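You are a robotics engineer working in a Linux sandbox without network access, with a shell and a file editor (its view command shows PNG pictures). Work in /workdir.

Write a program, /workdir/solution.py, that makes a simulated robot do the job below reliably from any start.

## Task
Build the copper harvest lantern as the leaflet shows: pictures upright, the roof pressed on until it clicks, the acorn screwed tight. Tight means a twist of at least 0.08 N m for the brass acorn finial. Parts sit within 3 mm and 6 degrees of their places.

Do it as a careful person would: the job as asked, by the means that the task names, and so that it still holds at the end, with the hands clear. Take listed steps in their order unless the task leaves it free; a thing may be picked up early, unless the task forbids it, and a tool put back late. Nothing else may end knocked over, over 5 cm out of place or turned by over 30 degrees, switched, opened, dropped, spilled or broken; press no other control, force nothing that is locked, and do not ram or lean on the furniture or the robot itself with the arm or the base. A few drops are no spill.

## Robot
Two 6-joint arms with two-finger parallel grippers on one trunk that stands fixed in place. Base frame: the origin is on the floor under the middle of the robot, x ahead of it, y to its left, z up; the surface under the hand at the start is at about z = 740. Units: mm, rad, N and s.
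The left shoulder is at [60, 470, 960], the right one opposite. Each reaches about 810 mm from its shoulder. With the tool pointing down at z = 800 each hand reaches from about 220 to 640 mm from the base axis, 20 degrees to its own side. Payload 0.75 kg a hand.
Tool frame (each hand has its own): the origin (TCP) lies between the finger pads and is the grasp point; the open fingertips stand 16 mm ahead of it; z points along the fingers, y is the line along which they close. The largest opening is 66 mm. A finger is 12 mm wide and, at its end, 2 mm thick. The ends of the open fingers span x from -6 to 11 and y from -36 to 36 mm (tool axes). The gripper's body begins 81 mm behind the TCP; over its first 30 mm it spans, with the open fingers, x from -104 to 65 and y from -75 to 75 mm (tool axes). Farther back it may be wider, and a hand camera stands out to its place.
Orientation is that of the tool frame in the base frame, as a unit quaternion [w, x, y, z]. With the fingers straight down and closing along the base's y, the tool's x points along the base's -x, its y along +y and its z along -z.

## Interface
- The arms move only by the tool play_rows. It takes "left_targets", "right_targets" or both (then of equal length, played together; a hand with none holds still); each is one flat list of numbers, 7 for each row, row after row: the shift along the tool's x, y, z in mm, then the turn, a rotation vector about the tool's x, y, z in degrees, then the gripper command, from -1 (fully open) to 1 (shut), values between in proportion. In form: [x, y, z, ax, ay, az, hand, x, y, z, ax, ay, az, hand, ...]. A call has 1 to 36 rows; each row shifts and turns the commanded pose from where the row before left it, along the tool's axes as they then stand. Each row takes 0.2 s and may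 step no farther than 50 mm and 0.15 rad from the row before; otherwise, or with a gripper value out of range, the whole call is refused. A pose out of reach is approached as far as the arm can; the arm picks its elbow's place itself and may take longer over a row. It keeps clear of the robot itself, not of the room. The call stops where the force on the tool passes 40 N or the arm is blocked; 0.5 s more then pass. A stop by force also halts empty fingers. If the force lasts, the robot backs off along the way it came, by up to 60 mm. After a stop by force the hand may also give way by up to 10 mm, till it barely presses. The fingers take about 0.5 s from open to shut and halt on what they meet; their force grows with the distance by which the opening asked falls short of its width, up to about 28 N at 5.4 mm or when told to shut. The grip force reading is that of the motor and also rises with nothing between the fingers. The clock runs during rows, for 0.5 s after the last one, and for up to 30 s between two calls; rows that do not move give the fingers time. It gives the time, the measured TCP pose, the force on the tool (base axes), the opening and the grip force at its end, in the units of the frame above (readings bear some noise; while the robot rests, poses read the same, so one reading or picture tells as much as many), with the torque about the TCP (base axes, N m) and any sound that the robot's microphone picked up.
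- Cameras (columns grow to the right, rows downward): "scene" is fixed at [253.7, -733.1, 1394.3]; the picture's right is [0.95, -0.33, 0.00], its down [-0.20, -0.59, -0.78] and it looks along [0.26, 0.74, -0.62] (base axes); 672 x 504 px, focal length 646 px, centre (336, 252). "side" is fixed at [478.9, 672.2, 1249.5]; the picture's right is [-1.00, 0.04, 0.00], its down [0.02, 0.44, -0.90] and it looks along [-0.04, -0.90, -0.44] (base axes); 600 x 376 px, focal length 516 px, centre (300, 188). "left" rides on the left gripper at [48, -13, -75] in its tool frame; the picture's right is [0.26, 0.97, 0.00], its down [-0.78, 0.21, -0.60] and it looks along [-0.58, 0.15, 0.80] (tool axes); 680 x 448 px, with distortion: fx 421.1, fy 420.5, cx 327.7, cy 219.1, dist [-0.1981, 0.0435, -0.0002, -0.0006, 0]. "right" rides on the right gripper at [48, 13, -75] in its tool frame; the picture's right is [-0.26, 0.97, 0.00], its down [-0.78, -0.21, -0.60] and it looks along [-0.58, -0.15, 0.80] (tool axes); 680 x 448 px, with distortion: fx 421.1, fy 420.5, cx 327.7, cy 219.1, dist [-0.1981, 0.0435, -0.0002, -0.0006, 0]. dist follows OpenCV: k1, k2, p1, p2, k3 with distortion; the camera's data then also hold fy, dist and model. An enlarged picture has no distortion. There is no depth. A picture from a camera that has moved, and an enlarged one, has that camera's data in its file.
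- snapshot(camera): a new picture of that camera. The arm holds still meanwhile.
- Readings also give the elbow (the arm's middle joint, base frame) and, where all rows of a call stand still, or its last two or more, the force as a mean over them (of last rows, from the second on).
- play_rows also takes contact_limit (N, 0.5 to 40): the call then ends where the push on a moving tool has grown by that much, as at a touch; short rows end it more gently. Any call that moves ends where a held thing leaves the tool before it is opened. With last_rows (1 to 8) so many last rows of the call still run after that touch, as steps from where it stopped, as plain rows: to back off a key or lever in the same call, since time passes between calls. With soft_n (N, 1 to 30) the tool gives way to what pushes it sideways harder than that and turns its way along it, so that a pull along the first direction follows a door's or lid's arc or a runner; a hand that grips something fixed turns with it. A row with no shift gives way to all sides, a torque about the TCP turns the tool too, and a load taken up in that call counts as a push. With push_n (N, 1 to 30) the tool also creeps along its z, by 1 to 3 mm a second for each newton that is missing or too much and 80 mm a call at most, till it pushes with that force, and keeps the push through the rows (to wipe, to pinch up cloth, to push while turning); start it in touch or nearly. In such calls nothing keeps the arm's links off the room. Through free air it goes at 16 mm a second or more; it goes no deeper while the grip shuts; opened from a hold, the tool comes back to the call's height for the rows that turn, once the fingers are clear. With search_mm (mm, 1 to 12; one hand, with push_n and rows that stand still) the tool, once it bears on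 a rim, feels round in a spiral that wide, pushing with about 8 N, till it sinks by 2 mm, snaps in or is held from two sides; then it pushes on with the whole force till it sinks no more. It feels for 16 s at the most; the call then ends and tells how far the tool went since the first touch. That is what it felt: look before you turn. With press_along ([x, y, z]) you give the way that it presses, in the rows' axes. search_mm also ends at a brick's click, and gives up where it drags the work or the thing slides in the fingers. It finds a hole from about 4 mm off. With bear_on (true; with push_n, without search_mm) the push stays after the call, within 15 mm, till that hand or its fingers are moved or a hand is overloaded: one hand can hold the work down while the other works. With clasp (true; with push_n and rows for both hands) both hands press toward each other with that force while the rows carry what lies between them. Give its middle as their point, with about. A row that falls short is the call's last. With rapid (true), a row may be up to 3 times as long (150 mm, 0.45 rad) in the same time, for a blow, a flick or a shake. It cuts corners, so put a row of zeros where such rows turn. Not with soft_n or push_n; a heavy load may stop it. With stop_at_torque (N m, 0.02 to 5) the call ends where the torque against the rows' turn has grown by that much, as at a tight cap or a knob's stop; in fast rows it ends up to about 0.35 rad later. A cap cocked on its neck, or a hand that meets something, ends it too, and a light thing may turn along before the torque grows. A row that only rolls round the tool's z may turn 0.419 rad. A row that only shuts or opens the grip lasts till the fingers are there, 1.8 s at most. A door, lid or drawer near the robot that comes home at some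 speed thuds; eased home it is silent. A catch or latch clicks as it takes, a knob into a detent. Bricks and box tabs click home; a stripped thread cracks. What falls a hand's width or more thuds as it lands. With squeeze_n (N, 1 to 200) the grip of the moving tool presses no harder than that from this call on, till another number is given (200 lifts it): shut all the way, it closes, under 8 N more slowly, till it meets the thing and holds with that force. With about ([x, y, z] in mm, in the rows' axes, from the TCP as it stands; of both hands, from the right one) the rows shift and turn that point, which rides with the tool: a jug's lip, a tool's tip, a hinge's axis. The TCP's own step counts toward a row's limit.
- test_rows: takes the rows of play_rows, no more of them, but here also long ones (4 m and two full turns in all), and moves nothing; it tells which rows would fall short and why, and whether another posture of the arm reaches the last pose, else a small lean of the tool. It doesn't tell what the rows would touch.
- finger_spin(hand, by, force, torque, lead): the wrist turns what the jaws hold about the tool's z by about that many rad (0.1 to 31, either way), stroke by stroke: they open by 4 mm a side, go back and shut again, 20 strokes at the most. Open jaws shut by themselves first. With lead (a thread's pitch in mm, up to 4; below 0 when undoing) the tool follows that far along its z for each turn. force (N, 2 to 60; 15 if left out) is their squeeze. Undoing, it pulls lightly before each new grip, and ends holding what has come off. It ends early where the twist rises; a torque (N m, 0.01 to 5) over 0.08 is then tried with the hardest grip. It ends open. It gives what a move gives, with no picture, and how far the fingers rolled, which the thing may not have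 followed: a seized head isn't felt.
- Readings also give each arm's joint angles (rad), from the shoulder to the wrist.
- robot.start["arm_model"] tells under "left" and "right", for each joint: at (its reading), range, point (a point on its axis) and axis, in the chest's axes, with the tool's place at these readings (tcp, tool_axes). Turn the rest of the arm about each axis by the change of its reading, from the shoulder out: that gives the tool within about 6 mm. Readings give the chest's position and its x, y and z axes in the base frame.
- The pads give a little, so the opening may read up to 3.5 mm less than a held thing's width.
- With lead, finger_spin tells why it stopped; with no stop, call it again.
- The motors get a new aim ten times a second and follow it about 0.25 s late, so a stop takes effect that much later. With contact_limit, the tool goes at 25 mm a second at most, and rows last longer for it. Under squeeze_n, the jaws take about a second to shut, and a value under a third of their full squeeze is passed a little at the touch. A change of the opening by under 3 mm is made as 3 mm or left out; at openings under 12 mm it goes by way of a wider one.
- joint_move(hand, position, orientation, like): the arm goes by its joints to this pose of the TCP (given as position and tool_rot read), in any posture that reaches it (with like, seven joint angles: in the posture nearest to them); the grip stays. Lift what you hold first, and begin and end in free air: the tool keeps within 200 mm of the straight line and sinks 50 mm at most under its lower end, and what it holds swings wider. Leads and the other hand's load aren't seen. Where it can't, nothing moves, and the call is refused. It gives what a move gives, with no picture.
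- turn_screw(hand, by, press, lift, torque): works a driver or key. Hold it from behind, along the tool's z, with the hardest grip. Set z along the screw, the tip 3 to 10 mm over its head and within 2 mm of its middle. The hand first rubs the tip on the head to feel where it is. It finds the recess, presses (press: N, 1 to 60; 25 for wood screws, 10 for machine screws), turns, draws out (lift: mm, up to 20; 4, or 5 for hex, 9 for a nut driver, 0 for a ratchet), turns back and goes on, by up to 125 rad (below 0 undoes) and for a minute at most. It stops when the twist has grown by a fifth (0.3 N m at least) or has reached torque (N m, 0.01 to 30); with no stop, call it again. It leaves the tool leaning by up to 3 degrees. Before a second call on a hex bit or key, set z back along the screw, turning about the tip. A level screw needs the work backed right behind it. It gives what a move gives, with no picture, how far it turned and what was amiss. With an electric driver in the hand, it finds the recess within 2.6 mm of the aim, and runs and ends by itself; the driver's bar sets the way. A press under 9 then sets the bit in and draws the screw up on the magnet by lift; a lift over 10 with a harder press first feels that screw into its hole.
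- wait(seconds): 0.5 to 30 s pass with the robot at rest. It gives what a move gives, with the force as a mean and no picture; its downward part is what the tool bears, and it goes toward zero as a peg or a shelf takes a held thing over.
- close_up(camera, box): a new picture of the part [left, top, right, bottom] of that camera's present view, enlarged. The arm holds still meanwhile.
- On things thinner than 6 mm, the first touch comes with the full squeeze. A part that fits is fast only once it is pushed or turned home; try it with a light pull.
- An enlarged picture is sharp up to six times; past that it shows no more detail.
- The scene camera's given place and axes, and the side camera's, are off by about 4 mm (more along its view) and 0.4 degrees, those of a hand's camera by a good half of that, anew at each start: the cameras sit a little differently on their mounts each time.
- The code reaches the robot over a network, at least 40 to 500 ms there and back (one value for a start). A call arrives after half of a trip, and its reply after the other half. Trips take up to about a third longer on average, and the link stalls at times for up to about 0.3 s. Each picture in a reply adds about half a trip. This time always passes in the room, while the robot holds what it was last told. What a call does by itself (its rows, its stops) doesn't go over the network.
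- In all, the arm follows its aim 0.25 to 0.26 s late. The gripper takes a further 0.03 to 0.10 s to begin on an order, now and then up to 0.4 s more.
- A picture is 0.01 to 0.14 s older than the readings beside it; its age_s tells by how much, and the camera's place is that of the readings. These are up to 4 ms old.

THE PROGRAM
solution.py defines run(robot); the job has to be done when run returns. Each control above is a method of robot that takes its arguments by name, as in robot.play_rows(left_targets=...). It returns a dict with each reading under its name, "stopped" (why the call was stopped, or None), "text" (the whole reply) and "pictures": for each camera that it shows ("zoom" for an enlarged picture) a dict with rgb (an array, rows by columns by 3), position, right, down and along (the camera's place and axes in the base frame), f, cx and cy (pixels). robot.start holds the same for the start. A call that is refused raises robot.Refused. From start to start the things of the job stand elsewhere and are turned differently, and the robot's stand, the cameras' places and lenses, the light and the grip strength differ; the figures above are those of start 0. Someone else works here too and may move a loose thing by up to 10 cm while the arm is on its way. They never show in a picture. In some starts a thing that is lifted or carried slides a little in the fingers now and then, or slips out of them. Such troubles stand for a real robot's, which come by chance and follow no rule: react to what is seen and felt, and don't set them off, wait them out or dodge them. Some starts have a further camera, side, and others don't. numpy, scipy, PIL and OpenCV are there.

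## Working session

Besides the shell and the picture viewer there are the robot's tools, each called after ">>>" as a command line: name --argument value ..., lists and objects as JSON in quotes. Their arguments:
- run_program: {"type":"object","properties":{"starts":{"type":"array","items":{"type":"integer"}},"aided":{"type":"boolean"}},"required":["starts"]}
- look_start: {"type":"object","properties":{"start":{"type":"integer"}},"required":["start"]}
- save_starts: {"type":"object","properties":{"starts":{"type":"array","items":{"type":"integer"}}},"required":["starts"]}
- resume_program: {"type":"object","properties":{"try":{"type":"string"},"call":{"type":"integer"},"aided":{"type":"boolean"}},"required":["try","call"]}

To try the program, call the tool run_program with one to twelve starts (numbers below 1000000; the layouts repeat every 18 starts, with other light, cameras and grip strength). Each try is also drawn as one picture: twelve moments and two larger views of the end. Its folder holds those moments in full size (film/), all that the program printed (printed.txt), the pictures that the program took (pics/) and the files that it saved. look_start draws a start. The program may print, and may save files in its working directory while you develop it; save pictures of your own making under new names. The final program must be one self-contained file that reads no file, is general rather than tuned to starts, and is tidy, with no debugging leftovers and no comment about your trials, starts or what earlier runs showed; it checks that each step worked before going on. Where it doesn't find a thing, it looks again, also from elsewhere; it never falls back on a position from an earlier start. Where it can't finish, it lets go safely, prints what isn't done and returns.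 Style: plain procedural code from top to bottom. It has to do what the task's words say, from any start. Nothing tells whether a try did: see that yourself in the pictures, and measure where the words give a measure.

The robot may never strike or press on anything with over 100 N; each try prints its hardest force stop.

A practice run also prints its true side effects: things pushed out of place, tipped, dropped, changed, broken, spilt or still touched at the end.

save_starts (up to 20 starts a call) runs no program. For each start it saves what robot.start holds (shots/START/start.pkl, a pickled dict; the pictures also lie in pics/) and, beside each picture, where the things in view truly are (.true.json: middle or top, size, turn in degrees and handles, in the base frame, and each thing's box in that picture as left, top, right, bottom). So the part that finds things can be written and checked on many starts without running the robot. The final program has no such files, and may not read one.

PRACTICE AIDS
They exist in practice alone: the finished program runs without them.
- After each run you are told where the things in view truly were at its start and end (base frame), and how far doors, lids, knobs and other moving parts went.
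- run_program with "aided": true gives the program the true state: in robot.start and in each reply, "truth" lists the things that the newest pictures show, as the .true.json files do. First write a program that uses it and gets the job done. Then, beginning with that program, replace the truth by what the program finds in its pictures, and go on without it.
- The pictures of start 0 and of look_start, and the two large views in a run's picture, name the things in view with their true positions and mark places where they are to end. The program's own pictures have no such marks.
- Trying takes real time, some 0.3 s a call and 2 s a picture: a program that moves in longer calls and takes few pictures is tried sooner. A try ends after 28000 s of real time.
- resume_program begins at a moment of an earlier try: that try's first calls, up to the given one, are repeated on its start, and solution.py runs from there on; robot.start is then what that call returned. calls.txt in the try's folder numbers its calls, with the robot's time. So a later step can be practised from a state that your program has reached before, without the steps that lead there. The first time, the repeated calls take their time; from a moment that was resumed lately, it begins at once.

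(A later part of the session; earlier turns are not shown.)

```bash
cd /workdir; ls; ls src dev keep; wc -l src/*.py
```

```text
dev
keep
pics
runs
shots
solution.py
src
start0
dev:
__pycache__
ac.py
ba.py
build.py
cal2.pkl
cal5.pkl
case.py
cases_old.py
d2.py
d3.py
d4.py
d5.py
d6.py
dbg.py
drops.py
ed.py
ev.py
fit3.pkl
fits.py
hooks.py
ja.py
jb.py
jl.py
keep.py
kin.py
lay
lay.py
lint.py
lodge.py
lodge2.py
lodge3.py
mk.sh
mont.py
mot.py
o2.txt
o5.txt
pics.py
pl.py
pl2.py
pl3.py
refine.py
replay.py
rp.py
seat.py
seatcol.py
sh.py
shapes.py
st.py
sum.sh
sv.py
sym.py
t1.py
t10.py
t2.py
t3.py
t4.py
t5.py
t6.py
t7.py
t8.py
t9.py
up.py
vis.py
x_a.py
x_args.py
x_b.py
x_c.py
x_drop.py
x_frame.py
x_survey.py

keep:
final_034.py
src_033
src_034

src:
10_geometry.py
20_arms.py
30_shapes.py
40_vision.py
45_lodged.py
50_clearance.py
60_survey.py
70_plans.py
75_tracking.py
80_handling.py
90_job.py
    91 src/10_geometry.py
   240 src/20_arms.py
   172 src/30_shapes.py
   413 src/40_vision.py
    91 src/45_lodged.py
   182 src/50_clearance.py
   144 src/60_survey.py
   324 src/70_plans.py
   222 src/75_tracking.py
   196 src/80_handling.py
   371 src/90_job.py
  2446 total
```

```bash
cd /workdir; cat src/10_geometry.py src/20_arms.py src/30_shapes.py
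```

```text
"""Builds the copper harvest lantern: candle, berry ring, four panes, roof and acorn.

The program finds the parts by fitting their shapes to the edges in its pictures, calibrates both
arms against those parts, and then sets each part in place while the other hand's camera watches.
Lengths are in mm and angles in rad. A pose is a 4 x 4 matrix in the base frame.
"""
from contextlib import suppress
from itertools import product
from types import SimpleNamespace as Record

import cv2
import numpy as np
from scipy import ndimage
from scipy.spatial import ConvexHull
from scipy.spatial.transform import Rotation

TABLE = 740.0
SIGNS = (1, -1)


class Trouble(Exception):
    """A step did not work out as planned."""


# ---------------------------------------------------------------- poses

def pose(position=(0, 0, 0), rotation=np.eye(3)):
    result = np.eye(4)
    result[:3, :3] = rotation
    result[:3, 3] = position
    return result


def shift(x=0.0, y=0.0, z=0.0):
    return pose((x, y, z))


def motion(vector):
    """The pose for three shifts and a rotation vector."""
    return pose(vector[:3], cv2.Rodrigues(np.array(vector[3:], float))[0])


def spin(x=0.0, y=0.0, z=0.0):
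    return motion((0, 0, 0, x, y, z))


def inverse(a):
    return pose(-a[:3, 3] @ a[:3, :3], a[:3, :3].T)


def between(a, b):
    """The shifts and the rotation vector that lead from a to b, in the axes of a."""
    step = inverse(a) @ b
    return np.r_[step[:3, 3], Rotation.from_matrix(step[:3, :3]).as_rotvec()]


def carry(a, points):
    return points @ a[:3, :3].T + a[:3, 3]


def length(vectors):
    return np.linalg.norm(vectors, axis=-1)


def dot(a, b):
    return (a * b).sum(-1)


def unit(vectors):
    return vectors / (length(vectors)[..., None] + 1e-12)


def heading(a):
    return np.arctan2(a[1, 0], a[0, 0])


def on_table(x, y, yaw=0.0):
    return shift(x, y, TABLE) @ spin(z=yaw)


def slopes(function, at):
    """The Jacobian of a vector function."""
    here = function(at)
    return np.array([(function(at + 1e-5 * e) - here) / 1e-5 for e in np.eye(len(at))]).T


def unknown(*sigma):
    """Numbers to be estimated, each expected within its sigma of zero."""
    return Record(sigma=np.hstack(sigma).astype(float), value=np.zeros(len(np.hstack(sigma))))


# ---------------------------------------------------------------- arms

UPPER_ARM, FOREARM, HAND, BEND = 305.85, 300.0, 199.75, 0.19595
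LOWEST = np.array([-1.6, -1.3, 0.46, -2.6, 0.2, -2.98])
HIGHEST = np.array([1.9, 1.19, 2.9, 2.6, 2.15, 2.98])
EASE = np.array([0.2, 0.25, 0.55, 0.8, 0.3, 0.6])
FRICTION = np.array([5.0, 14.0, 8.0, 3.5, 2.5, 4.5]) / 1000
JOINTS = [0, 1, 3, 4, 5, 6]
WIDEST = 66.0
HAND_TO_TOOL = spin(y=np.pi / 2)

robot = None
arms = {}
cameras = {}
things = {}
sounds = []
setbacks = []
chance = np.random.default_rng(0)


def links(arm, q):
    """The elbow, the wrist and the tool's pose at these joint readings."""
    upper = spin(z=arm.side * q[0]) @ spin(y=q[1] + BEND)
    elbow = arm.shoulder + UPPER_ARM * upper[:3, 2]
    lower = upper @ spin(y=q[2] - BEND - np.pi / 2)
    wrist = elbow + FOREARM * lower[:3, 0]
    tool = lower @ spin(x=arm.side * q[3]) @ spin(y=q[4]) @ spin(x=arm.side * q[5]) @ HAND_TO_TOOL
    tool[:3, 3] = wrist + HAND * tool[:3, 2]
    return elbow, wrist, tool


def read_joints(arm, tools):
    """The joint readings at which the robot would report a tool pose, or each of a stack of them."""
    x_axis, y_axis, z_axis, position = (tools[..., :3, k] for k in range(4))
    wrist = position - HAND * z_axis - arm.shoulder
    span = np.clip(length(wrist), 20, UPPER_ARM + FOREARM - 0.01)
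    turn = np.arctan2(wrist[..., 1], wrist[..., 0])
    lean = (np.arctan2(length(wrist[..., :2]), wrist[..., 2])
            - np.arccos((UPPER_ARM ** 2 + span ** 2 - FOREARM ** 2) / (2 * UPPER_ARM * span)))
    fold = np.pi - np.arccos((UPPER_ARM ** 2 + FOREARM ** 2 - span ** 2) / (2 * UPPER_ARM * FOREARM))
    ahead = np.stack([np.cos(turn) * np.sin(lean + fold), np.sin(turn) * np.sin(lean + fold), np.cos(lean + fold)], -1)
    aside = np.stack([-np.sin(turn), np.cos(turn), 0 * turn], -1)
    return np.stack([arm.side * turn, lean - BEND, fold + BEND,
                     arm.side * np.arctan2(dot(aside, z_axis), dot(np.cross(aside, ahead), z_axis)),
                     np.arccos(np.clip(dot(ahead, z_axis), -1, 1)),
                     arm.side * np.arctan2(dot(ahead, y_axis), -dot(ahead, x_axis))], -1)


def stand_error(arm, error):
    return pose(arm.shoulder) @ motion(error[:6]) @ pose(-arm.shoulder)


def tool_pose(arm, q=None, error=None):
    """Where the tool truly is, given the calibrated errors of the stand and the joints."""
    error = arm.error.value if error is None else error
    return stand_error(arm, error) @ links(arm, (arm.q if q is None else q) + error[6:12])[2]


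def joints_for(arm, tools):
    """The joint readings at which the tool truly has each of these poses."""
    error = arm.error.value
    return read_joints(arm, inverse(stand_error(arm, error)) @ tools) - error[6:12]


def strain(q):
    """How awkward each posture is: 0 at ease, a few near a limit, infinite out of reach."""
    room = np.minimum(q - LOWEST, HIGHEST - q)
    return np.where(room.min(-1) < 0, np.inf, (np.maximum(0, 1 - room / EASE) ** 2).sum(-1) * 3)


def take_readings(reply):
    """Notes each arm's state. The joint angles are sharpened with the finer position readings."""
    for name, arm in arms.items():
        def places(q):
            elbow, _, tool = links(arm, q)
            return np.r_[elbow, tool[:3, 3]]
        q = np.array(reply[name + "_joint angles"])[JOINTS]
        slope = slopes(places, q)
        miss = np.r_[reply[name + "_elbow"], reply[name + "_position"]] - places(q)
        arm.q = q + np.linalg.solve(slope.T @ slope + (0.1 / 0.0012) ** 2 * np.eye(6), slope.T @ miss)
        arm.opening = reply[name + "_gripper_width"]
        arm.torque = np.array(reply[name + "_torque"])
        arm.force = np.array(reply[name + "_contact_force"])  # dev
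        if arm.load is not None:
            arm.load.pose = tool_pose(arm) @ arm.load.held
    sounds.extend(remark for remark in reply["text"].splitlines() if remark.startswith("heard"))
    return reply


def sag(arm, q):
    """How far each joint's command has to lie from the angle at which it is to rest."""
    elbow = UPPER_ARM * np.sin(q[1] + BEND)
    forearm = FOREARM * np.sin(q[1] + q[2])
    return arm.bias + np.array([0, -1.8e-5 * (3 * elbow + 2 * forearm), -3.3e-5 * forearm, 0, 0, 0])


def lose_aim(arm):
    """The robot has set its command to where the tool was measured, which is only known roughly."""
    arm.aim, arm.adrift = links(arm, arm.q)[2], True


def regain_aim(arm):
    """Gives the present place as an absolute command, so that rows count from a known pose."""
    x, y, z, w = Rotation.from_matrix(arm.aim[:3, :3]).as_quat().tolist()
    try:
        take_readings(robot.joint_move(hand=arm.name, position=arm.aim[:3, 3].tolist(), orientation=[w, x, y, z],
                                       like=np.insert(arm.q, 2, 0).tolist()))
        arm.adrift = False
    except robot.Refused:
        pass


def play(arm, aims, **options):
    """Commands these tool poses, a row each."""
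    rows = []
    for aim in aims:
        step = between(arm.aim, aim)
        parts = int(max(length(step[:3]) / 49, length(step[3:]) / 0.148)) + 1
        for part in range(parts, 0, -1):
            step = between(arm.aim, aim) / part
            rows.append([*step[:3], *np.degrees(step[3:]), 1 - 2 * arm.asked / WIDEST])
            arm.aim = arm.aim @ motion(step)
    for first in range(0, len(rows), 36):
        targets = {arm.name + "_targets": np.ravel(rows[first:first + 36]).tolist()}
        reply = take_readings(robot.play_rows(**targets, **options))
        if reply["stopped"]:
            lose_aim(arm)
            break
    return reply


def follow(arm, path, free=True, **options):
    """Goes through these joint readings, leading each joint by its friction and its sag.

    At the end the lead is taken off, so that the joints stay put. In free air, what is left of
    the way improves the estimates of friction and sag.
    """
    aims, way, last = [], np.zeros(6), arm.q
    for q in path:
        moving = np.abs(q - last) > 0.0007
        way, last = np.where(moving, np.sign(q - last), way), np.where(moving, q, last)
        aims.append(links(arm, q + sag(arm, q) + way * arm.friction)[2])
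    goal = path[-1]
    reply = play(arm, aims + [aims[-1], links(arm, goal + sag(arm, goal))[2]], **options)
    if free and not reply["stopped"]:
        miss = np.clip(goal - arm.q, -0.02, 0.02) * np.abs(way)
        arm.bias += 0.35 * miss
        arm.friction = np.clip(arm.friction + 0.1 * miss * way, 0.5 * FRICTION, 2 * FRICTION)
    return reply


def shares(size):
    """The shares of a move of so many rows that are done after each row; it ends gently."""
    rows = int(np.ceil(size))
    return np.r_[np.arange(1, rows), rows - 0.35, rows] / rows if size > 0.3 else np.ones(1)


def swing(arm, a, b, pace):
    """Joint readings along the straight way in joint space, at most pace mm apart."""
    tools = [links(arm, a + (b - a) * t)[2] for t in np.linspace(0, 1, 5)]
    steps = np.array([between(p, q) for p, q in zip(tools, tools[1:])])
    size = 4 * max(length(steps[:, :3]).max(), 330 * length(steps[:, 3:]).max()) / pace
    return [a + (b - a) * t for t in shares(size)]


def line(arm, a, b, pace):
    """Joint readings along the straight way between two tool poses, or None if out of reach."""
    step = between(a, b)
    size = max(length(step[:3]), 330 * length(step[3:])) / pace
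    path = joints_for(arm, np.array([a @ motion(step * t) for t in shares(size)]))
    if np.isinf(strain(path)).any() or np.abs(np.diff(path, axis=0)).max(initial=0) > 0.6:
        return None
    return list(path)


def slide(arm, goal, pace=20, **options):
    path = line(arm, tool_pose(arm), goal, pace)
    if path is None:
        raise Trouble(f"the {arm.name} hand cannot reach that far")
    return follow(arm, path, **options)


def settle(arm, goal, within=0.6, ahead=0.0):
    """Corrects the tool until its point this far ahead of the TCP is within so many mm."""
    for _ in range(6):
        miss = between(goal @ shift(z=ahead), tool_pose(arm) @ shift(z=ahead))
        miss_in_room = goal[:3, :3] @ miss[:3]
        if max(length(miss_in_room[:2]), abs(miss_in_room[2]) / 2.5, 45 * length(miss[3:])) < within:
            break
        slide(arm, goal)


def ease_off(arm):
    """Commands the present posture, so that the hand neither pushes nor springs away."""
    return follow(arm, [arm.q], free=False)


def roll(arm, angle, pace=0.145):
    """Turns the tool about its own axis and leaves the other joints alone."""
    return play(arm, [arm.aim @ spin(z=angle * share) for share in shares(abs(angle) / pace)])


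def set_jaws(arm, opening, **options):
    arm.asked = float(np.clip(opening, 0, WIDEST))
    return play(arm, [arm.aim] * 2, **options)


def pause(seconds=0.5):
    return take_readings(robot.wait(seconds=seconds))


def picture_pose(picture):
    axes = np.c_[picture["right"], picture["down"], picture["along"]]
    return pose(picture["position"], Rotation.from_matrix(axes).as_matrix())


def meet_robot(the_robot):
    """Sets up the records of the arms and the cameras from the start readings."""
    global robot
    robot = the_robot
    for table in (arms, cameras, things, sounds):
        table.clear()
    for name, side in (("left", -1), ("right", 1)):
        error = unknown([6] * 3, [0.006] * 3, [0.015, 0.008, 0.008], [0.05] * 3, [3] * 3, [0.004] * 3)
        arms[name] = Record(name=name, side=side, shoulder=np.array([60.0, -470.0 * side, 960.0]), error=error,
                            bias=np.zeros(6), friction=FRICTION.copy(), asked=WIDEST, load=None, table=None)
    take_readings(robot.start)
    for name, picture in robot.start["pictures"].items():
        if name in arms:
            arm = cameras[name] = arms[name]
            tool = links(arm, np.array(robot.start["arm_model"][name]["at"])[JOINTS])[2]
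            arm.mount = pose((47.8, 12.8 * arm.side, -75), (inverse(tool) @ picture_pose(picture))[:3, :3])
            arm.offset = pose(picture["position"] - (tool @ arm.mount)[:3, 3])
            lose_aim(arm)
        else:
            cameras[name] = Record(name=name, error=unknown([6, 6, 10], [0.008] * 3), table=None,
                                   eye=np.array(picture["position"]))
    arms["left"].other, arms["right"].other = arms["right"], arms["left"]


# ---------------------------------------------------------------- shapes

BASE_TOP, COLLAR_TOP, POST_TOP = 16.0, 21.6, 128.0
PANE_HEIGHT, SLOT_FLOOR, SLOTS = 110.0, 8.0, (-57, -19, 19, 57)
PANE_HALF = {"wide": 44.3, "narrow": 32.3}
CHIMNEY_TOP, STUD_TOP = 56.2, 65.0
VOXEL, AURA = 2.0, 40.0


def solid(corners):
    """A convex solid: its face planes, and its edges with the normals on both sides."""
    corners = np.array(corners, float)
    hull = ConvexHull(corners)
    faces = hull.equations
    edges = [(*corners[np.delete(hull.simplices[f], k)], faces[f, :3], faces[g, :3])
             for f, near in enumerate(hull.neighbors) for k, g in enumerate(near)
             if g > f and faces[f, :3] @ faces[g, :3] < 0.99999]
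    low, high = corners.min(0), corners.max(0)
    return Record(planes=faces[np.unique(faces.round(4), axis=0, return_index=True)[1]], edges=edges,
                  corners=corners, low=low, high=high, centre=(low + high) / 2, radius=length(high - low) / 2)


def block(xs, ys, zs, chamfer=(0, 0)):
    """A box whose top may be drawn in by a chamfer (inset, height)."""
    levels = ((zs[0], 0), (zs[1] - chamfer[1], 0), (zs[1], chamfer[0]))
    return solid([(x, y, z) for z, inset in levels
                  for x in (min(xs) + inset, max(xs) - inset) for y in (min(ys) + inset, max(ys) - inset)])


def lathe(profile, sides=40, sector=(0, 2 * np.pi)):
    return solid([(r * np.cos(a), r * np.sin(a), z) for r, z in profile for a in np.linspace(*sector, sides + 1)])


def hoop(profile, sides=28):
    return [lathe(profile, 1, 2 * np.pi * np.array([k, k + 1]) / sides) for k in range(sides)]


def depth(one, points):
    """How far each point lies outside a solid; below zero inside."""
    return (points @ one.planes[:, :3].T + one.planes[:, 3]).max(-1)


def edge_points(solids, spacing=2.5):
    """Points along those edges of the solids that are edges of their union too."""
    rows = []
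    for owner, one in enumerate(solids):
        for a, b, first, second in one.edges:
            count = max(1, round(length(b - a) / spacing))
            rows += [(*(a + (b - a) * t), *unit(b - a), *first, *second, length(b - a) / count / spacing, owner)
                     for t in (np.arange(count) + 0.5) / count]
    points, along, first, second, weight, owners = np.split(np.array(rows), [3, 6, 9, 12, 13], axis=1)
    cosine = (first * second).sum(1, keepdims=True)

    def covered(normal, other, height):
        probes = points + 0.3 * unit(other - cosine * normal) + height * normal
        return np.any([(depth(one, probes) < 0) & (owners[:, 0] != k) for k, one in enumerate(solids)], axis=0)

    past_first, past_second = covered(first, second, -0.1), covered(second, first, -0.1)
    keep = ((covered(first, second, 0.1) | ~past_first) & (covered(second, first, 0.1) | ~past_second)
            & ~(past_first & past_second))
    first, second = np.where(past_second[:, None], second, first), np.where(past_first[:, None], first, second)
    return Record(points=points[keep], along=along[keep], first=first[keep], second=second[keep],
                  weight=np.minimum(weight[keep, 0], 1), sharp=cosine[keep, 0] < 0.8)


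def thinned(points, spacing):
    return points[np.unique(np.floor(points / spacing), axis=0, return_index=True)[1]]


def make_shape(solids, colour, turns, rests=(np.eye(4),), filling=()):
    """A thing's shape: edges to match, a field of distances, and points in its body and on its skin.

    It looks the same in so many turns about its axis (0 if round), and lies on a table in its rests.
    """
    bulk = solids + list(filling)
    low, high = np.min([s.low for s in bulk], axis=0), np.max([s.high for s in bulk], axis=0)
    corner = VOXEL * np.floor((low - AURA) / VOXEL)
    grid = np.stack(np.meshgrid(*[np.arange(a, b + AURA, VOXEL) for a, b in zip(corner, high)], indexing="ij"), -1)
    full = np.zeros(grid.shape[:3], bool)
    for one in bulk:
        box = tuple(slice(int(a), int(b) + 2) for a, b in zip((one.low - corner) / VOXEL, (one.high - corner) / VOXEL))
        full[box] |= depth(one, grid[box]) < 0.8
    field = ndimage.distance_transform_edt(~full, VOXEL) - ndimage.distance_transform_edt(full, VOXEL) + VOXEL * full
    skin = grid[full & ~ndimage.binary_erosion(full)]
    return Record(solids=solids, bulk=bulk, edges=edge_points(solids), colour=np.array(colour), turns=turns,
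                  rests=rests, low=low, high=high, centre=(low + high) / 2, radius=length(high - low) / 2,
                  corner=corner, field=field.astype(np.float32), skin=thinned(skin, 6), body=grid[full])


def some_body_points(shape, count):
    return shape.body[np.random.default_rng(0).choice(len(shape.body), count)]


def frame_solids():
    arc = [(1 - np.cos(a), 1 - np.sin(a)) for a in np.radians([0, 30, 60, 90])]
    solids = [solid([(a * (62 - 2.6 * max(i, u)), b * (50 - 2.6 * max(i, v)), z) for a in SIGNS for b in SIGNS
                     for u, v in ((0, 0.6), (0.6, 0)) for i, j in arc for z in (2.6 * j, BASE_TOP - 2.6 * j)])]
    for a, b in product(SIGNS, SIGNS):
        for xs, ys in (((45.7, 55), (33.7, 43)), ((41.1, 45.7), (38.4, 43)),
                       ((50.4, 55), (29.1, 33.7)), ((41.1, 45.7), (29.1, 33.7))):
            solids.append(block(a * np.array(xs), b * np.array(ys), (BASE_TOP, POST_TOP), (0.85, 4)))
    return solids + hoop([(r, z) for r in (20.8, 24.6) for z in (BASE_TOP, COLLAR_TOP)])


def roof_solids():
    levels = ((59.5, 47.5, 0), (59.5, 47.5, 9.8), (18.2, 18.2, 33.3))
    return [solid([(a * x, b * y, z) for x, y, z in levels for a in SIGNS for b in SIGNS]),
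            block((-17.6, 17.6), (-17.6, 17.6), (32.3, CHIMNEY_TOP)),
            lathe([(2.4, CHIMNEY_TOP), (2.4, STUD_TOP)], 12)]


def holder_solids():
    ys = [-75] + [y + side for y in SLOTS for side in (-2.7, 2.7)] + [75]
    return [block((-55, 55), (-75, 75), (0, SLOT_FLOOR))] + [
        block((-55, 55), rib, (SLOT_FLOOR, 24)) for rib in zip(ys[::2], ys[1::2])]


def pane_shape(half):
    top, faces = PANE_HEIGHT, (-1.8, 1.8)
    border = [block(xs, faces, (0, top)) for xs in ((-half, 7 - half), (half - 7, half))]
    border += [block((7 - half, half - 7), faces, zs) for zs in ((0, 7), (top - 7, top))]
    return make_shape(border, (-0.6, 0.42, 0.42), 2, [shift(y=top / 2, z=1.8) @ spin(x=np.pi / 2)],
                      [block((7 - half, half - 7), (-0.9, 0.9), (7, top - 7))])


def loaded_holder():
    """A stand-in for the holder while its panes are not known yet: narrow and wide ones in turn."""
    panes = [block((-half, half), (y - 1.8, y + 1.8), (SLOT_FLOOR, SLOT_FLOOR + PANE_HEIGHT))
             for y, half in zip(SLOTS, 2 * sorted(PANE_HALF.values()))]
    return make_shape(holder_solids() + panes, (-0.5, 0.33, 0.4), 1)


def make_shapes():
    """Colours are brightness, red over green and green over blue, as logarithms against the table."""
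    upright = np.eye(4)
    candle = [lathe([(20, 0), (20, 72.5)]), lathe([(1.5, 71.5), (5, 81), (3.5, 87.5), (0, 94.5)], 16)]
    ring = hoop([(28.3, 2.1), (28.3, 9.6), (25.3, 11.6), (22.4, 9.6), (22.4, 2.1), (25.3, 0.1)])
    acorn = [lathe([(10, 0), (13.25, 2.3), (13.25, 12.3)], 24),
             lathe([(12, 12.3), (12, 17), (10.4, 25.2), (5.7, 31), (0, 36.2)], 24)]
    return {"frame": make_shape(frame_solids(), (-0.93, 0.36, 0.27), 2),
            "roof": make_shape(roof_solids(), (-0.7, 0.57, 0.47), 2),
            "holder": make_shape(holder_solids(), (-0.4, 0.24, 0.38), 2), "loaded holder": loaded_holder(),
            "candle": make_shape(candle, (-0.1, 0.12, 0.23), 0, [upright, shift(-36, 0, 20) @ spin(y=np.pi / 2)]),
            "ring": make_shape(ring, (-0.9, 0.33, 0.1), 0),
            "acorn": make_shape(acorn, (-0.55, 0.26, 0.88), 0, [shift(-17, 0, 14.3) @ spin(y=1.69), upright]),
            "wide": pane_shape(PANE_HALF["wide"]), "narrow": pane_shape(PANE_HALF["narrow"])}


SHAPES = make_shapes()


def new_thing(name, kind, place, where="table"):
    """Where a thing is: on the "table", in the "holder", in a "hand", in the "lantern" or "askew" on others."""
    return Record(name=name, kind=kind, shape=SHAPES[kind], pose=place, where=where,
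                  astray=False, seat=None, home=None, stops=[])


def moved(thing, place):
    """A stand-in for the thing at another pose."""
    return Record(**{**vars(thing), "pose": place})


def middle(thing):
    return carry(thing.pose, thing.shape.centre)


def riders(thing):
    """The things that move along with this one."""
    place = {"frame": "lantern", "holder": "holder"}.get(thing.kind)
    return [other for other in things.values() if other.where == place]
```

```bash
cd /workdir; cat src/45_lodged.py src/50_clearance.py src/60_survey.py
```

```text
# ---------------------------------------------------------------- finding what has fallen onto other things

LEVELS = np.arange(TABLE, TABLE + 175, CELL)
PALETTE_FROM, PALETTE_STEP, PALETTE_SIZE = np.array([-2.4, -0.3, -0.3]), np.array([0.15, 0.06, 0.06]), (22, 32, 32)


def palette_cells(colours):
    cells = np.clip((colours - PALETTE_FROM) / PALETTE_STEP, 0, np.array(PALETTE_SIZE) - 1)
    return tuple(np.moveaxis(cells.astype(int), -1, 0))


def colours_at(views, points, others):
    """The colours that the views show at those of the points that the other things do not hide."""
    colours = [sample(tint(view), pixels(view, points))[0, in_sight(view, points, others)] for view in views]
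    return np.vstack([np.empty((0, 3))] + colours)


def learn_colours(views):
    """Notes for each thing how far each colour speaks for it (0 to 1), and not for the table or another thing."""
    def palette(points, others):
        counts = np.zeros(PALETTE_SIZE)
        np.add.at(counts, palette_cells(colours_at(views, points, others)), 1)
        return ndimage.gaussian_filter(counts / (1 + counts.sum()), 1)

    palettes = {name: palette(carry(thing.pose, some_body_points(thing.shape, 600)), others_than(thing))
                for name, thing in things.items()}
    palettes["table"] = 3 * palette(TABLE_POINTS[::5], things.values())
    for name, thing in things.items():
        rival = np.max([counts for other, counts in palettes.items() if other != name], axis=0)
        thing.palette = (palettes[name] / (palettes[name] + rival + 1e-4)).astype(np.float32)


def own_colour(views, thing):
    """How far the colours within a thing's outline speak for it (0 to 1)."""
    colours = colours_at(views, carry(thing.pose, some_body_points(thing.shape, 200)), others_than(thing))
    return thing.palette[palette_cells(colours)].sum() / (len(colours) + 10)


def depth_map(view, others):
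    """For each pixel, how far the line of sight is free of the robot and of these things."""
    points = np.vstack([carry(other.pose, other.shape.body) for other in others])
    points = points[in_picture(view, pixels(view, points))]
    depths = 2000 * (1 - view.robot)
    np.minimum.at(depths, tuple(pixels(view, points).astype(int).T[::-1]), length(points - view.pose[:3, 3]))
    return cv2.erode(depths, np.ones((3, 3)))


def colour_field(thing, views):
    """For each cell of the space over the table, how far the views that see it speak for the thing."""
    others = [other for other in others_than(thing) if not other.astray]
    votes, voters = np.zeros((2, len(AREA_X), len(AREA_Y), len(LEVELS)), np.float32)
    for view in views:
        x, y, z = view.pose[:3, 3]
        image = np.dstack([thing.palette[palette_cells(tint(view))], depth_map(view, others)])
        ground = np.hypot(AREA_X[:, None] - x, AREA_Y - y)
        for k, level in enumerate(LEVELS):
            laid = plane_map(view, image, level)
            seen = laid[..., 1] > np.hypot(ground, level - z)
            votes[..., k] += seen * laid[..., 0]
            voters[..., k] += seen
    return votes / (voters + 2)


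def likely_lodgings(thing, views, count=10, tries=800):
    """The poses, at any height and slant, at which most of a round thing's body would show its colours."""
    shape, field, corner = thing.shape, colour_field(thing, views), np.array([AREA_X[0], AREA_Y[0], TABLE])
    body = some_body_points(shape, 80) - shape.centre

    def scores(centres, turns):
        points = centres[:, None] + body @ turns.transpose(0, 2, 1)
        return ndimage.map_coordinates(field, ((points - corner) / CELL).T, order=1).mean(0)

    seeds = chance.choice(np.argpartition(-field.ravel(), 1500)[:1500], tries)
    turns = Rotation.from_quat(chance.normal(size=(tries, 4))).as_matrix()
    centres = corner + CELL * np.transpose(np.unravel_index(seeds, field.shape)) - turns @ body[0]
    best = scores(centres, turns)
    for spread in np.geomspace(9, 1, 70):
        new_centres = centres + chance.normal(0, spread, (tries, 3))
        new_turns = Rotation.from_rotvec(chance.normal(0, spread / 20, (tries, 3))).as_matrix() @ turns
        new = scores(new_centres, new_turns)
        better = new > best
        centres[better], turns[better], best[better] = new_centres[better], new_turns[better], new[better]
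    places = []
    for k, sign in product(np.argsort(-best)[:200], SIGNS):
        x, y, z = sign * turns[k, :, 2]
        place = pose(centres[k]) @ spin(z=np.arctan2(y, x)) @ spin(y=np.arctan2(np.hypot(x, y), z)) @ pose(-shape.centre)
        if (z > 0 or thing.kind != "ring") and not any(alike(shape, place, other, 8, 0.4) for other in places):
            places.append(place)
    return places[:count]


# ---------------------------------------------------------------- keeping clear

PLATFORM_FRONT, PLATFORM_TOP, LEAFLET_FOOT = 187.0, 838.0, 685.0
RAISED = np.array([0, -0.3, 1.75, 0, 1.7, 0])
PACE, CLEAR = 42, 22.0


def hull_points(sections, spacing):
    """Points on the skin of a body, given its cross-sections as z, x from, x to, y from, y to."""
    points = []
    for a, b in zip(np.array(sections, float), np.array(sections[1:], float)):
        for t in np.linspace(0, 1, int(abs(b[0] - a[0]) / spacing) + 2):
            z, *box = a + (b - a) * t
            xs, ys = (np.linspace(low, high, int((high - low) / spacing) + 2) for low, high in (box[:2], box[2:]))
            points += [(x, y, z) for x in xs for y in ys if t in (0, 1) or x in xs[[0, -1]] or y in ys[[0, -1]]]
    return np.array(points)


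FINGER = hull_points([(16, -3, 9, 0, 3), (0, -7, 14, 0, 8), (-24, -14, 20, 1, 15),
                      (-48, -28, 28, 4, 26), (-75, -30, 30, 4, 29)], 7)
HAND_BODY = np.vstack([hull_points([(-75, -30, 30, -78, 78), (-105, -30, 30, -78, 78)], 11),
                       hull_points([(-70, 40, 64, -25, 25), (-100, 30, 64, -25, 25)], 11),
                       hull_points([(-90, -104, -45, -28, 28), (-140, -104, -30, -28, 28)], 14),
                       hull_points([(-105, -35, 45, -45, 45), (-240, -40, 40, -45, 45)], 22)])
HAND_BALLS = np.array([(0, 0, -160, 50), (0, 45, -90, 42), (0, -45, -90, 42), (-75, 0, -112, 45), (50, 0, -84, 28)])


def hand_points(opening):
    finger = FINGER + (0, opening / 2, 0)
    return np.vstack([finger, finger * (1, -1, 1), HAND_BODY])


def arm_balls(arm, q, opening=WIDEST):
    """Balls that cover the arm: their centres and radii."""
    elbow, wrist, _ = links(arm, q)
    chain = [arm.shoulder - (0, 0, 120), arm.shoulder, elbow, wrist]
    hand = np.vstack([HAND_BALLS] + [(2, side * (opening / 2 + out), z, radius) for side in SIGNS
                                     for out, z, radius in ((3, 5, 12), (8, -20, 19), (15, -50, 28))])
    centres = [np.linspace(a, b, 7) for a, b in zip(chain, chain[1:])] + [carry(tool_pose(arm, q), hand[:, :3])]
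    return np.vstack(centres), np.r_[[42] * 21, hand[:, 3]]


def blocked(balls, eye, points):
    """Which lines of sight from the eye to the points pass through one of the balls."""
    centres, radii = balls[0] - eye, balls[1]
    along = np.clip(unit(points - eye) @ centres.T, 0, length(points - eye)[:, None])
    return (length(unit(points - eye)[:, None] * along[..., None] - centres) < radii).any(1)


def behind_platform(eye, points):
    """Which lines of sight from the eye to the points meet the robot's platform."""
    share = (PLATFORM_FRONT - eye[0]) / (points[:, 0] - eye[0])
    return (eye[0] < PLATFORM_FRONT) & (eye[2] + share * (points[:, 2] - eye[2]) < PLATFORM_TOP)


def distance_to(others, points):
    """The least distance of the points from these things, up to AURA."""
    least = AURA
    for other in others:
        shape = other.shape
        near = points[length(points - middle(other)) < shape.radius + least]
        cells = np.rint((carry(inverse(other.pose), near) - shape.corner) / VOXEL).astype(int)
        cells = cells[((cells >= 0) & (cells < shape.field.shape)).all(1)]
        least = shape.field[tuple(cells.T)].min(initial=least)
    return least


def distance_to_furniture(points):
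    """The least distance of the points from the robot's platform and from the leaning leaflet."""
    x, _, z = points.T
    return min(np.maximum(x - PLATFORM_FRONT, z - PLATFORM_TOP).min(), (LEAFLET_FOOT + 0.45 * (z - TABLE) - x).min())


def standing():
    return [thing for thing in things.values() if thing.where != "hand"]


def hand_clearance(tool, opening, others):
    points = carry(tool, hand_points(opening))
    return min(distance_to(others, points), distance_to_furniture(points), points[:, 2].min() - TABLE + 4)


def arm_gap(arm, q, other_q):
    ours, our_radii = arm_balls(arm, q, arm.asked)
    theirs, their_radii = arm_balls(arm.other, other_q, arm.other.asked)
    return (length(ours[:, None] - theirs) - our_radii[:, None] - their_radii).min()


def clearance(arm, q):
    """How far the arm, with what it holds, keeps from everything in this posture."""
    tool = tool_pose(arm, q)
    others = [thing for thing in things.values() if thing is not arm.load]
    least = min(hand_clearance(tool, max(arm.asked, arm.opening), others), arm_gap(arm, q, arm.other.q))
    if arm.load is not None:
        points = carry(tool @ arm.load.held, arm.load.shape.skin)
        least = min(least, distance_to(others, points), distance_to_furniture(points), points[:, 2].min() - TABLE)
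    return least


def raised(q, share):
    """The posture with the arm drawn up by a share of the way, and the wrist following."""
    step = share * (RAISED - q) * (0, 1, 1, 0, 0, 0)
    step[4] = -step.sum()
    return np.clip(q + step, LOWEST, HIGHEST)


def route(arm, goal):
    """Joint readings along a clear way to the goal, or None."""
    start, halfway = arm.q, (arm.q + goal) / 2
    ends = [(tool_pose(arm, q)[:3, 3], min(CLEAR, clearance(arm, q) - 1.5)) for q in (start, goal)]

    def clear(a, b):
        for q in swing(arm, a, b, 22):
            place = tool_pose(arm, q)[:3, 3]
            if clearance(arm, q) < min([CLEAR] + [room + 0.12 * length(place - end) for end, room in ends]):
                return False
        return True

    def lifted(q, step):
        return np.clip(joints_for(arm, pose(step) @ tool_pose(arm, q)), LOWEST, HIGHEST)

    ways = [[]] + [[raised(halfway, share)] for share in (0.25, 0.5)]
    for a, b in ((0.15, 0.15), (0.4, 0.15), (0.15, 0.4), (0.5, 0.5), (1, 1)):
        ways.append([raised(start, a), raised(goal, b)])
    for _ in range(60):
        leave, arrive = (lifted(q, chance.normal((0, 0, 90), 35)) for q in (start, goal))
        ways.append([leave, *(raised(q + chance.normal(0, 0.15, 6), chance.random()) for q in (leave, arrive)), arrive])
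    for way in ways:
        legs = list(zip([start] + way, way + [goal]))
        if all(clear(a, b) for a, b in legs):
            return [q for a, b in legs for q in swing(arm, a, b, PACE)]
    return None


def travel(arm, goal):
    """Takes the arm to a posture by a clear way, after moving the other arm off if need be."""
    if arm.adrift:
        regain_aim(arm)
    path = route(arm, goal) if arm_gap(arm, goal, arm.other.q) > 15 else None
    if path is None and not at_rest(arm.other) and arm.other.load is None:
        go_to_rest(arm.other)
        path = route(arm, goal)
    if path is None:
        raise Trouble(f"the {arm.name} arm finds no clear way")
    expect_free(follow(arm, path))


def has_lost(arm):
    return arm.load is not None and arm.opening < max(1.5, arm.load.width - 4)


def expect_free(reply):
    if reply["stopped"]:
        raise Trouble(f"a move was stopped: {reply['stopped']}")
    for arm in arms.values():
        if has_lost(arm):
            raise Trouble(f"the {arm.load.name} has left the fingers")


def at_rest(arm):
    return np.abs(arm.q - arm.rest).max() < 0.1


def go_to_rest(arm):
    if not at_rest(arm):
        path = route(arm, arm.rest)
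        if path is None:
            raise Trouble(f"the {arm.name} arm finds no clear way back")
        expect_free(follow(arm, path))


def choose_rest(arm):
    """The posture, out of the way, in which the arm hides the least from the fixed cameras."""
    def hiding(q):
        return sum((3 if name == "scene" else 1) * blocked(arm_balls(arm, q), camera.eye, area).sum()
                   for name, camera in cameras.items() if name not in arms)

    area = np.array(list(product(range(230, 660, 60), range(-350, 480, 60), (TABLE, TABLE + 130))))
    choices = product((-1.0, -1.5, -0.5), ((-0.3, 1.75), (-0.9, 1.9)))
    return min((np.r_[turn, lean, fold, 0, 1.7, 0] for turn, (lean, fold) in choices), key=hiding)


# ---------------------------------------------------------------- survey and calibration

SURVEY = np.array([[1.38, 1.0, 0.53, -1.1, 2.01, -1.78], [1.1, -0.56, 2.29, -0.71, 0.83, -1.06],
                   [0.05, -0.13, 2.26, 1.01, 1.28, -0.33], [0.09, 0.71, 1.11, 1.01, 2.09, -0.07],
                   [1.29, 0.8, 0.7, -0.3, 1.61, 1.77], [0.06, 0.69, 1.04, 0.88, 1.43, 2.45]])
TURNS = (0.0, -0.3, -0.85, 0.25)
PARTS = ("frame", "roof", "candle", "ring", "acorn")
LANDMARKS = (("frame", "frame", 0.7), ("holder", "loaded holder", 0.52), ("roof", "roof", 0.8))
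IN_SLOT = ([6, 0.6, 0.4], [0.05, 0.004, 0.015])
IN_SEAT = ([3, 3, 2], [0.01, 0.01, 0.05])
ASKEW = ([6] * 3, [0.25] * 3)


def fixed_cameras():
    return [name for name in cameras if name not in arms]


def line_up(view):
    """Turns and shifts the view of an uncalibrated camera onto the things known so far."""
    points, normals = (np.vstack(parts) for parts in zip(*[outer_edges(view, thing) for thing in things.values()]))
    if len(points) < 40:
        return False
    spots, trials = pixels(view, points) - view.centre, []
    span, roll_span = (27, 3) if view.camera.name in arms else (8, 0)
    shifts = 3 * np.array(list(product(range(-span, span + 1), repeat=2)))
    for turn in np.radians(3 * np.arange(-roll_span, roll_span + 1)):
        seen = sample(view.cooling, shifts[:, None] + spots @ spin(z=turn)[:2, :2] + view.centre)
        score = (seen * normals).sum((1, 2))
        across, down = shifts[score.argmax()] / view.focal
        trials.append((score.max(), between(np.eye(4), spin(z=turn) @ spin(down, -across))))
    view.play = unknown([12] * 3, [0.1] * 3)
    view.play.value = max(trials, key=lambda trial: trial[0])[1]
    view.pose = camera_pose(view) @ motion(view.play.value)
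    fit([view], [], list(things.values()), (12, 8, 5, 3, 3))
    return agreement([view], things.values()) > 0.45


def loosen_resting(thing):
    if thing.where == "holder":
        return loosen(thing, IN_SLOT, thing.pose)
    return loosen(thing, {"lantern": IN_SEAT, "askew": ASKEW}.get(thing.where, ON_TABLE))


def find_panes(views):
    """Tells which slot of the holder has which kind of pane, and how each pane stands in it."""
    slots = {f"slot {k}": things["holder"].pose @ shift(0, y, SLOT_FLOOR) for k, y in enumerate(SLOTS)}
    things.update({name: new_thing(name, "narrow", place, "holder") for name, place in slots.items()})
    trials = [{kind: try_places(new_thing(name, kind, place), [place], views, IN_SLOT, place) for kind in PANE_HALF}
              for name, place in slots.items()]
    trials.sort(key=lambda trial: trial["narrow"][0] - trial["wide"][0])
    for name in slots:
        del things[name]
    for trial, (kind, order) in zip(trials, product(PANE_HALF, ("first", "second"))):
        name = f"{order} {kind} pane"
        things[name] = new_thing(name, kind, trial[kind][1], "holder")


def calibrate(views, reaches):
    loose = [loosen_resting(thing) for thing in things.values()]
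    for reach in reaches:
        matches = match_all(views, loose, reach)
        for _ in range(2):
            adjust(matches, loose, calibrating=True)


def find_holder(views):
    """Finds the holder together with its panes."""
    if find("holder", "loaded holder", views, 0.45):
        things["holder"] = new_thing("holder", "holder", things["holder"].pose)
        find_panes(views)


def first_calibration(views):
    """Lines each view up with the large things, which show best, and calibrates roughly on them."""
    lined_up = []
    for view in views:
        if things and not line_up(view):
            continue
        if view.camera.name not in arms and len(things) < 2:
            for name, kind, least in LANDMARKS:
                if name not in things:
                    find(name, kind, [view], least)
        if things:
            lined_up.append(view)
    loose = [loosen(thing) for thing in things.values()]
    for slack in (20, 10, 4, 2, 1) if things else ():
        matches = match_all(lined_up, loose, 3)
        for view in lined_up:
            view.play.sigma = slack * np.hstack(VIEW_PLAY)
        for _ in range(2):
            adjust(matches, loose, calibrating=True)


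def settle_survey(views):
    first_calibration(views)
    for view in views:
        view.play, view.pose = unknown(*VIEW_PLAY), camera_pose(view)
    calibrate(views, (8, 5, 3))
    things.pop("holder", None)
    find_holder(views)
    for kind in PARTS:
        if kind not in things or agreement(best_views(things[kind], views), [things[kind]]) < GOOD:
            things.pop(kind, None)
            find(kind, kind, views)
    calibrate(views, (2.5, 1.5, 1.2))


def look_around(turn=0.0):
    """Pictures of the table from the fixed cameras and, from many sides, from the free hands."""
    free = [arm for arm in arms.values() if arm.load is None]
    for arm in free:
        go_to_rest(arm)
    views = [snapshot(name) for name in fixed_cameras()]
    for arm in free:
        for q in SURVEY + (turn, 0, 0, 0, 0, 0):
            path = route(arm, q) if clearance(arm, q) > CLEAR else None
            if path:
                expect_free(follow(arm, path))
                views.append(snapshot(arm.name))
        go_to_rest(arm)
    return views


def survey():
    """Finds all the things and calibrates the arms on them."""
    for arm in arms.values():
        arm.rest = choose_rest(arm)
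    for arm in arms.values():
        high = np.r_[arm.q[0], RAISED[1:]]
        expect_free(follow(arm, swing(arm, arm.q, high, PACE) + swing(arm, high, arm.rest, PACE)))
        regain_aim(arm)
    views = []
    for turn in TURNS:
        views = views[-14:] + look_around(turn)
        settle_survey(views)
        missing = [kind for kind in (*PARTS, "holder") if kind not in things]
        if not missing:
            things["holder"].home = things["holder"].pose
            learn_colours(views)
            return
        things.clear()
    raise Trouble(f"not found: {', '.join(missing)}")
```

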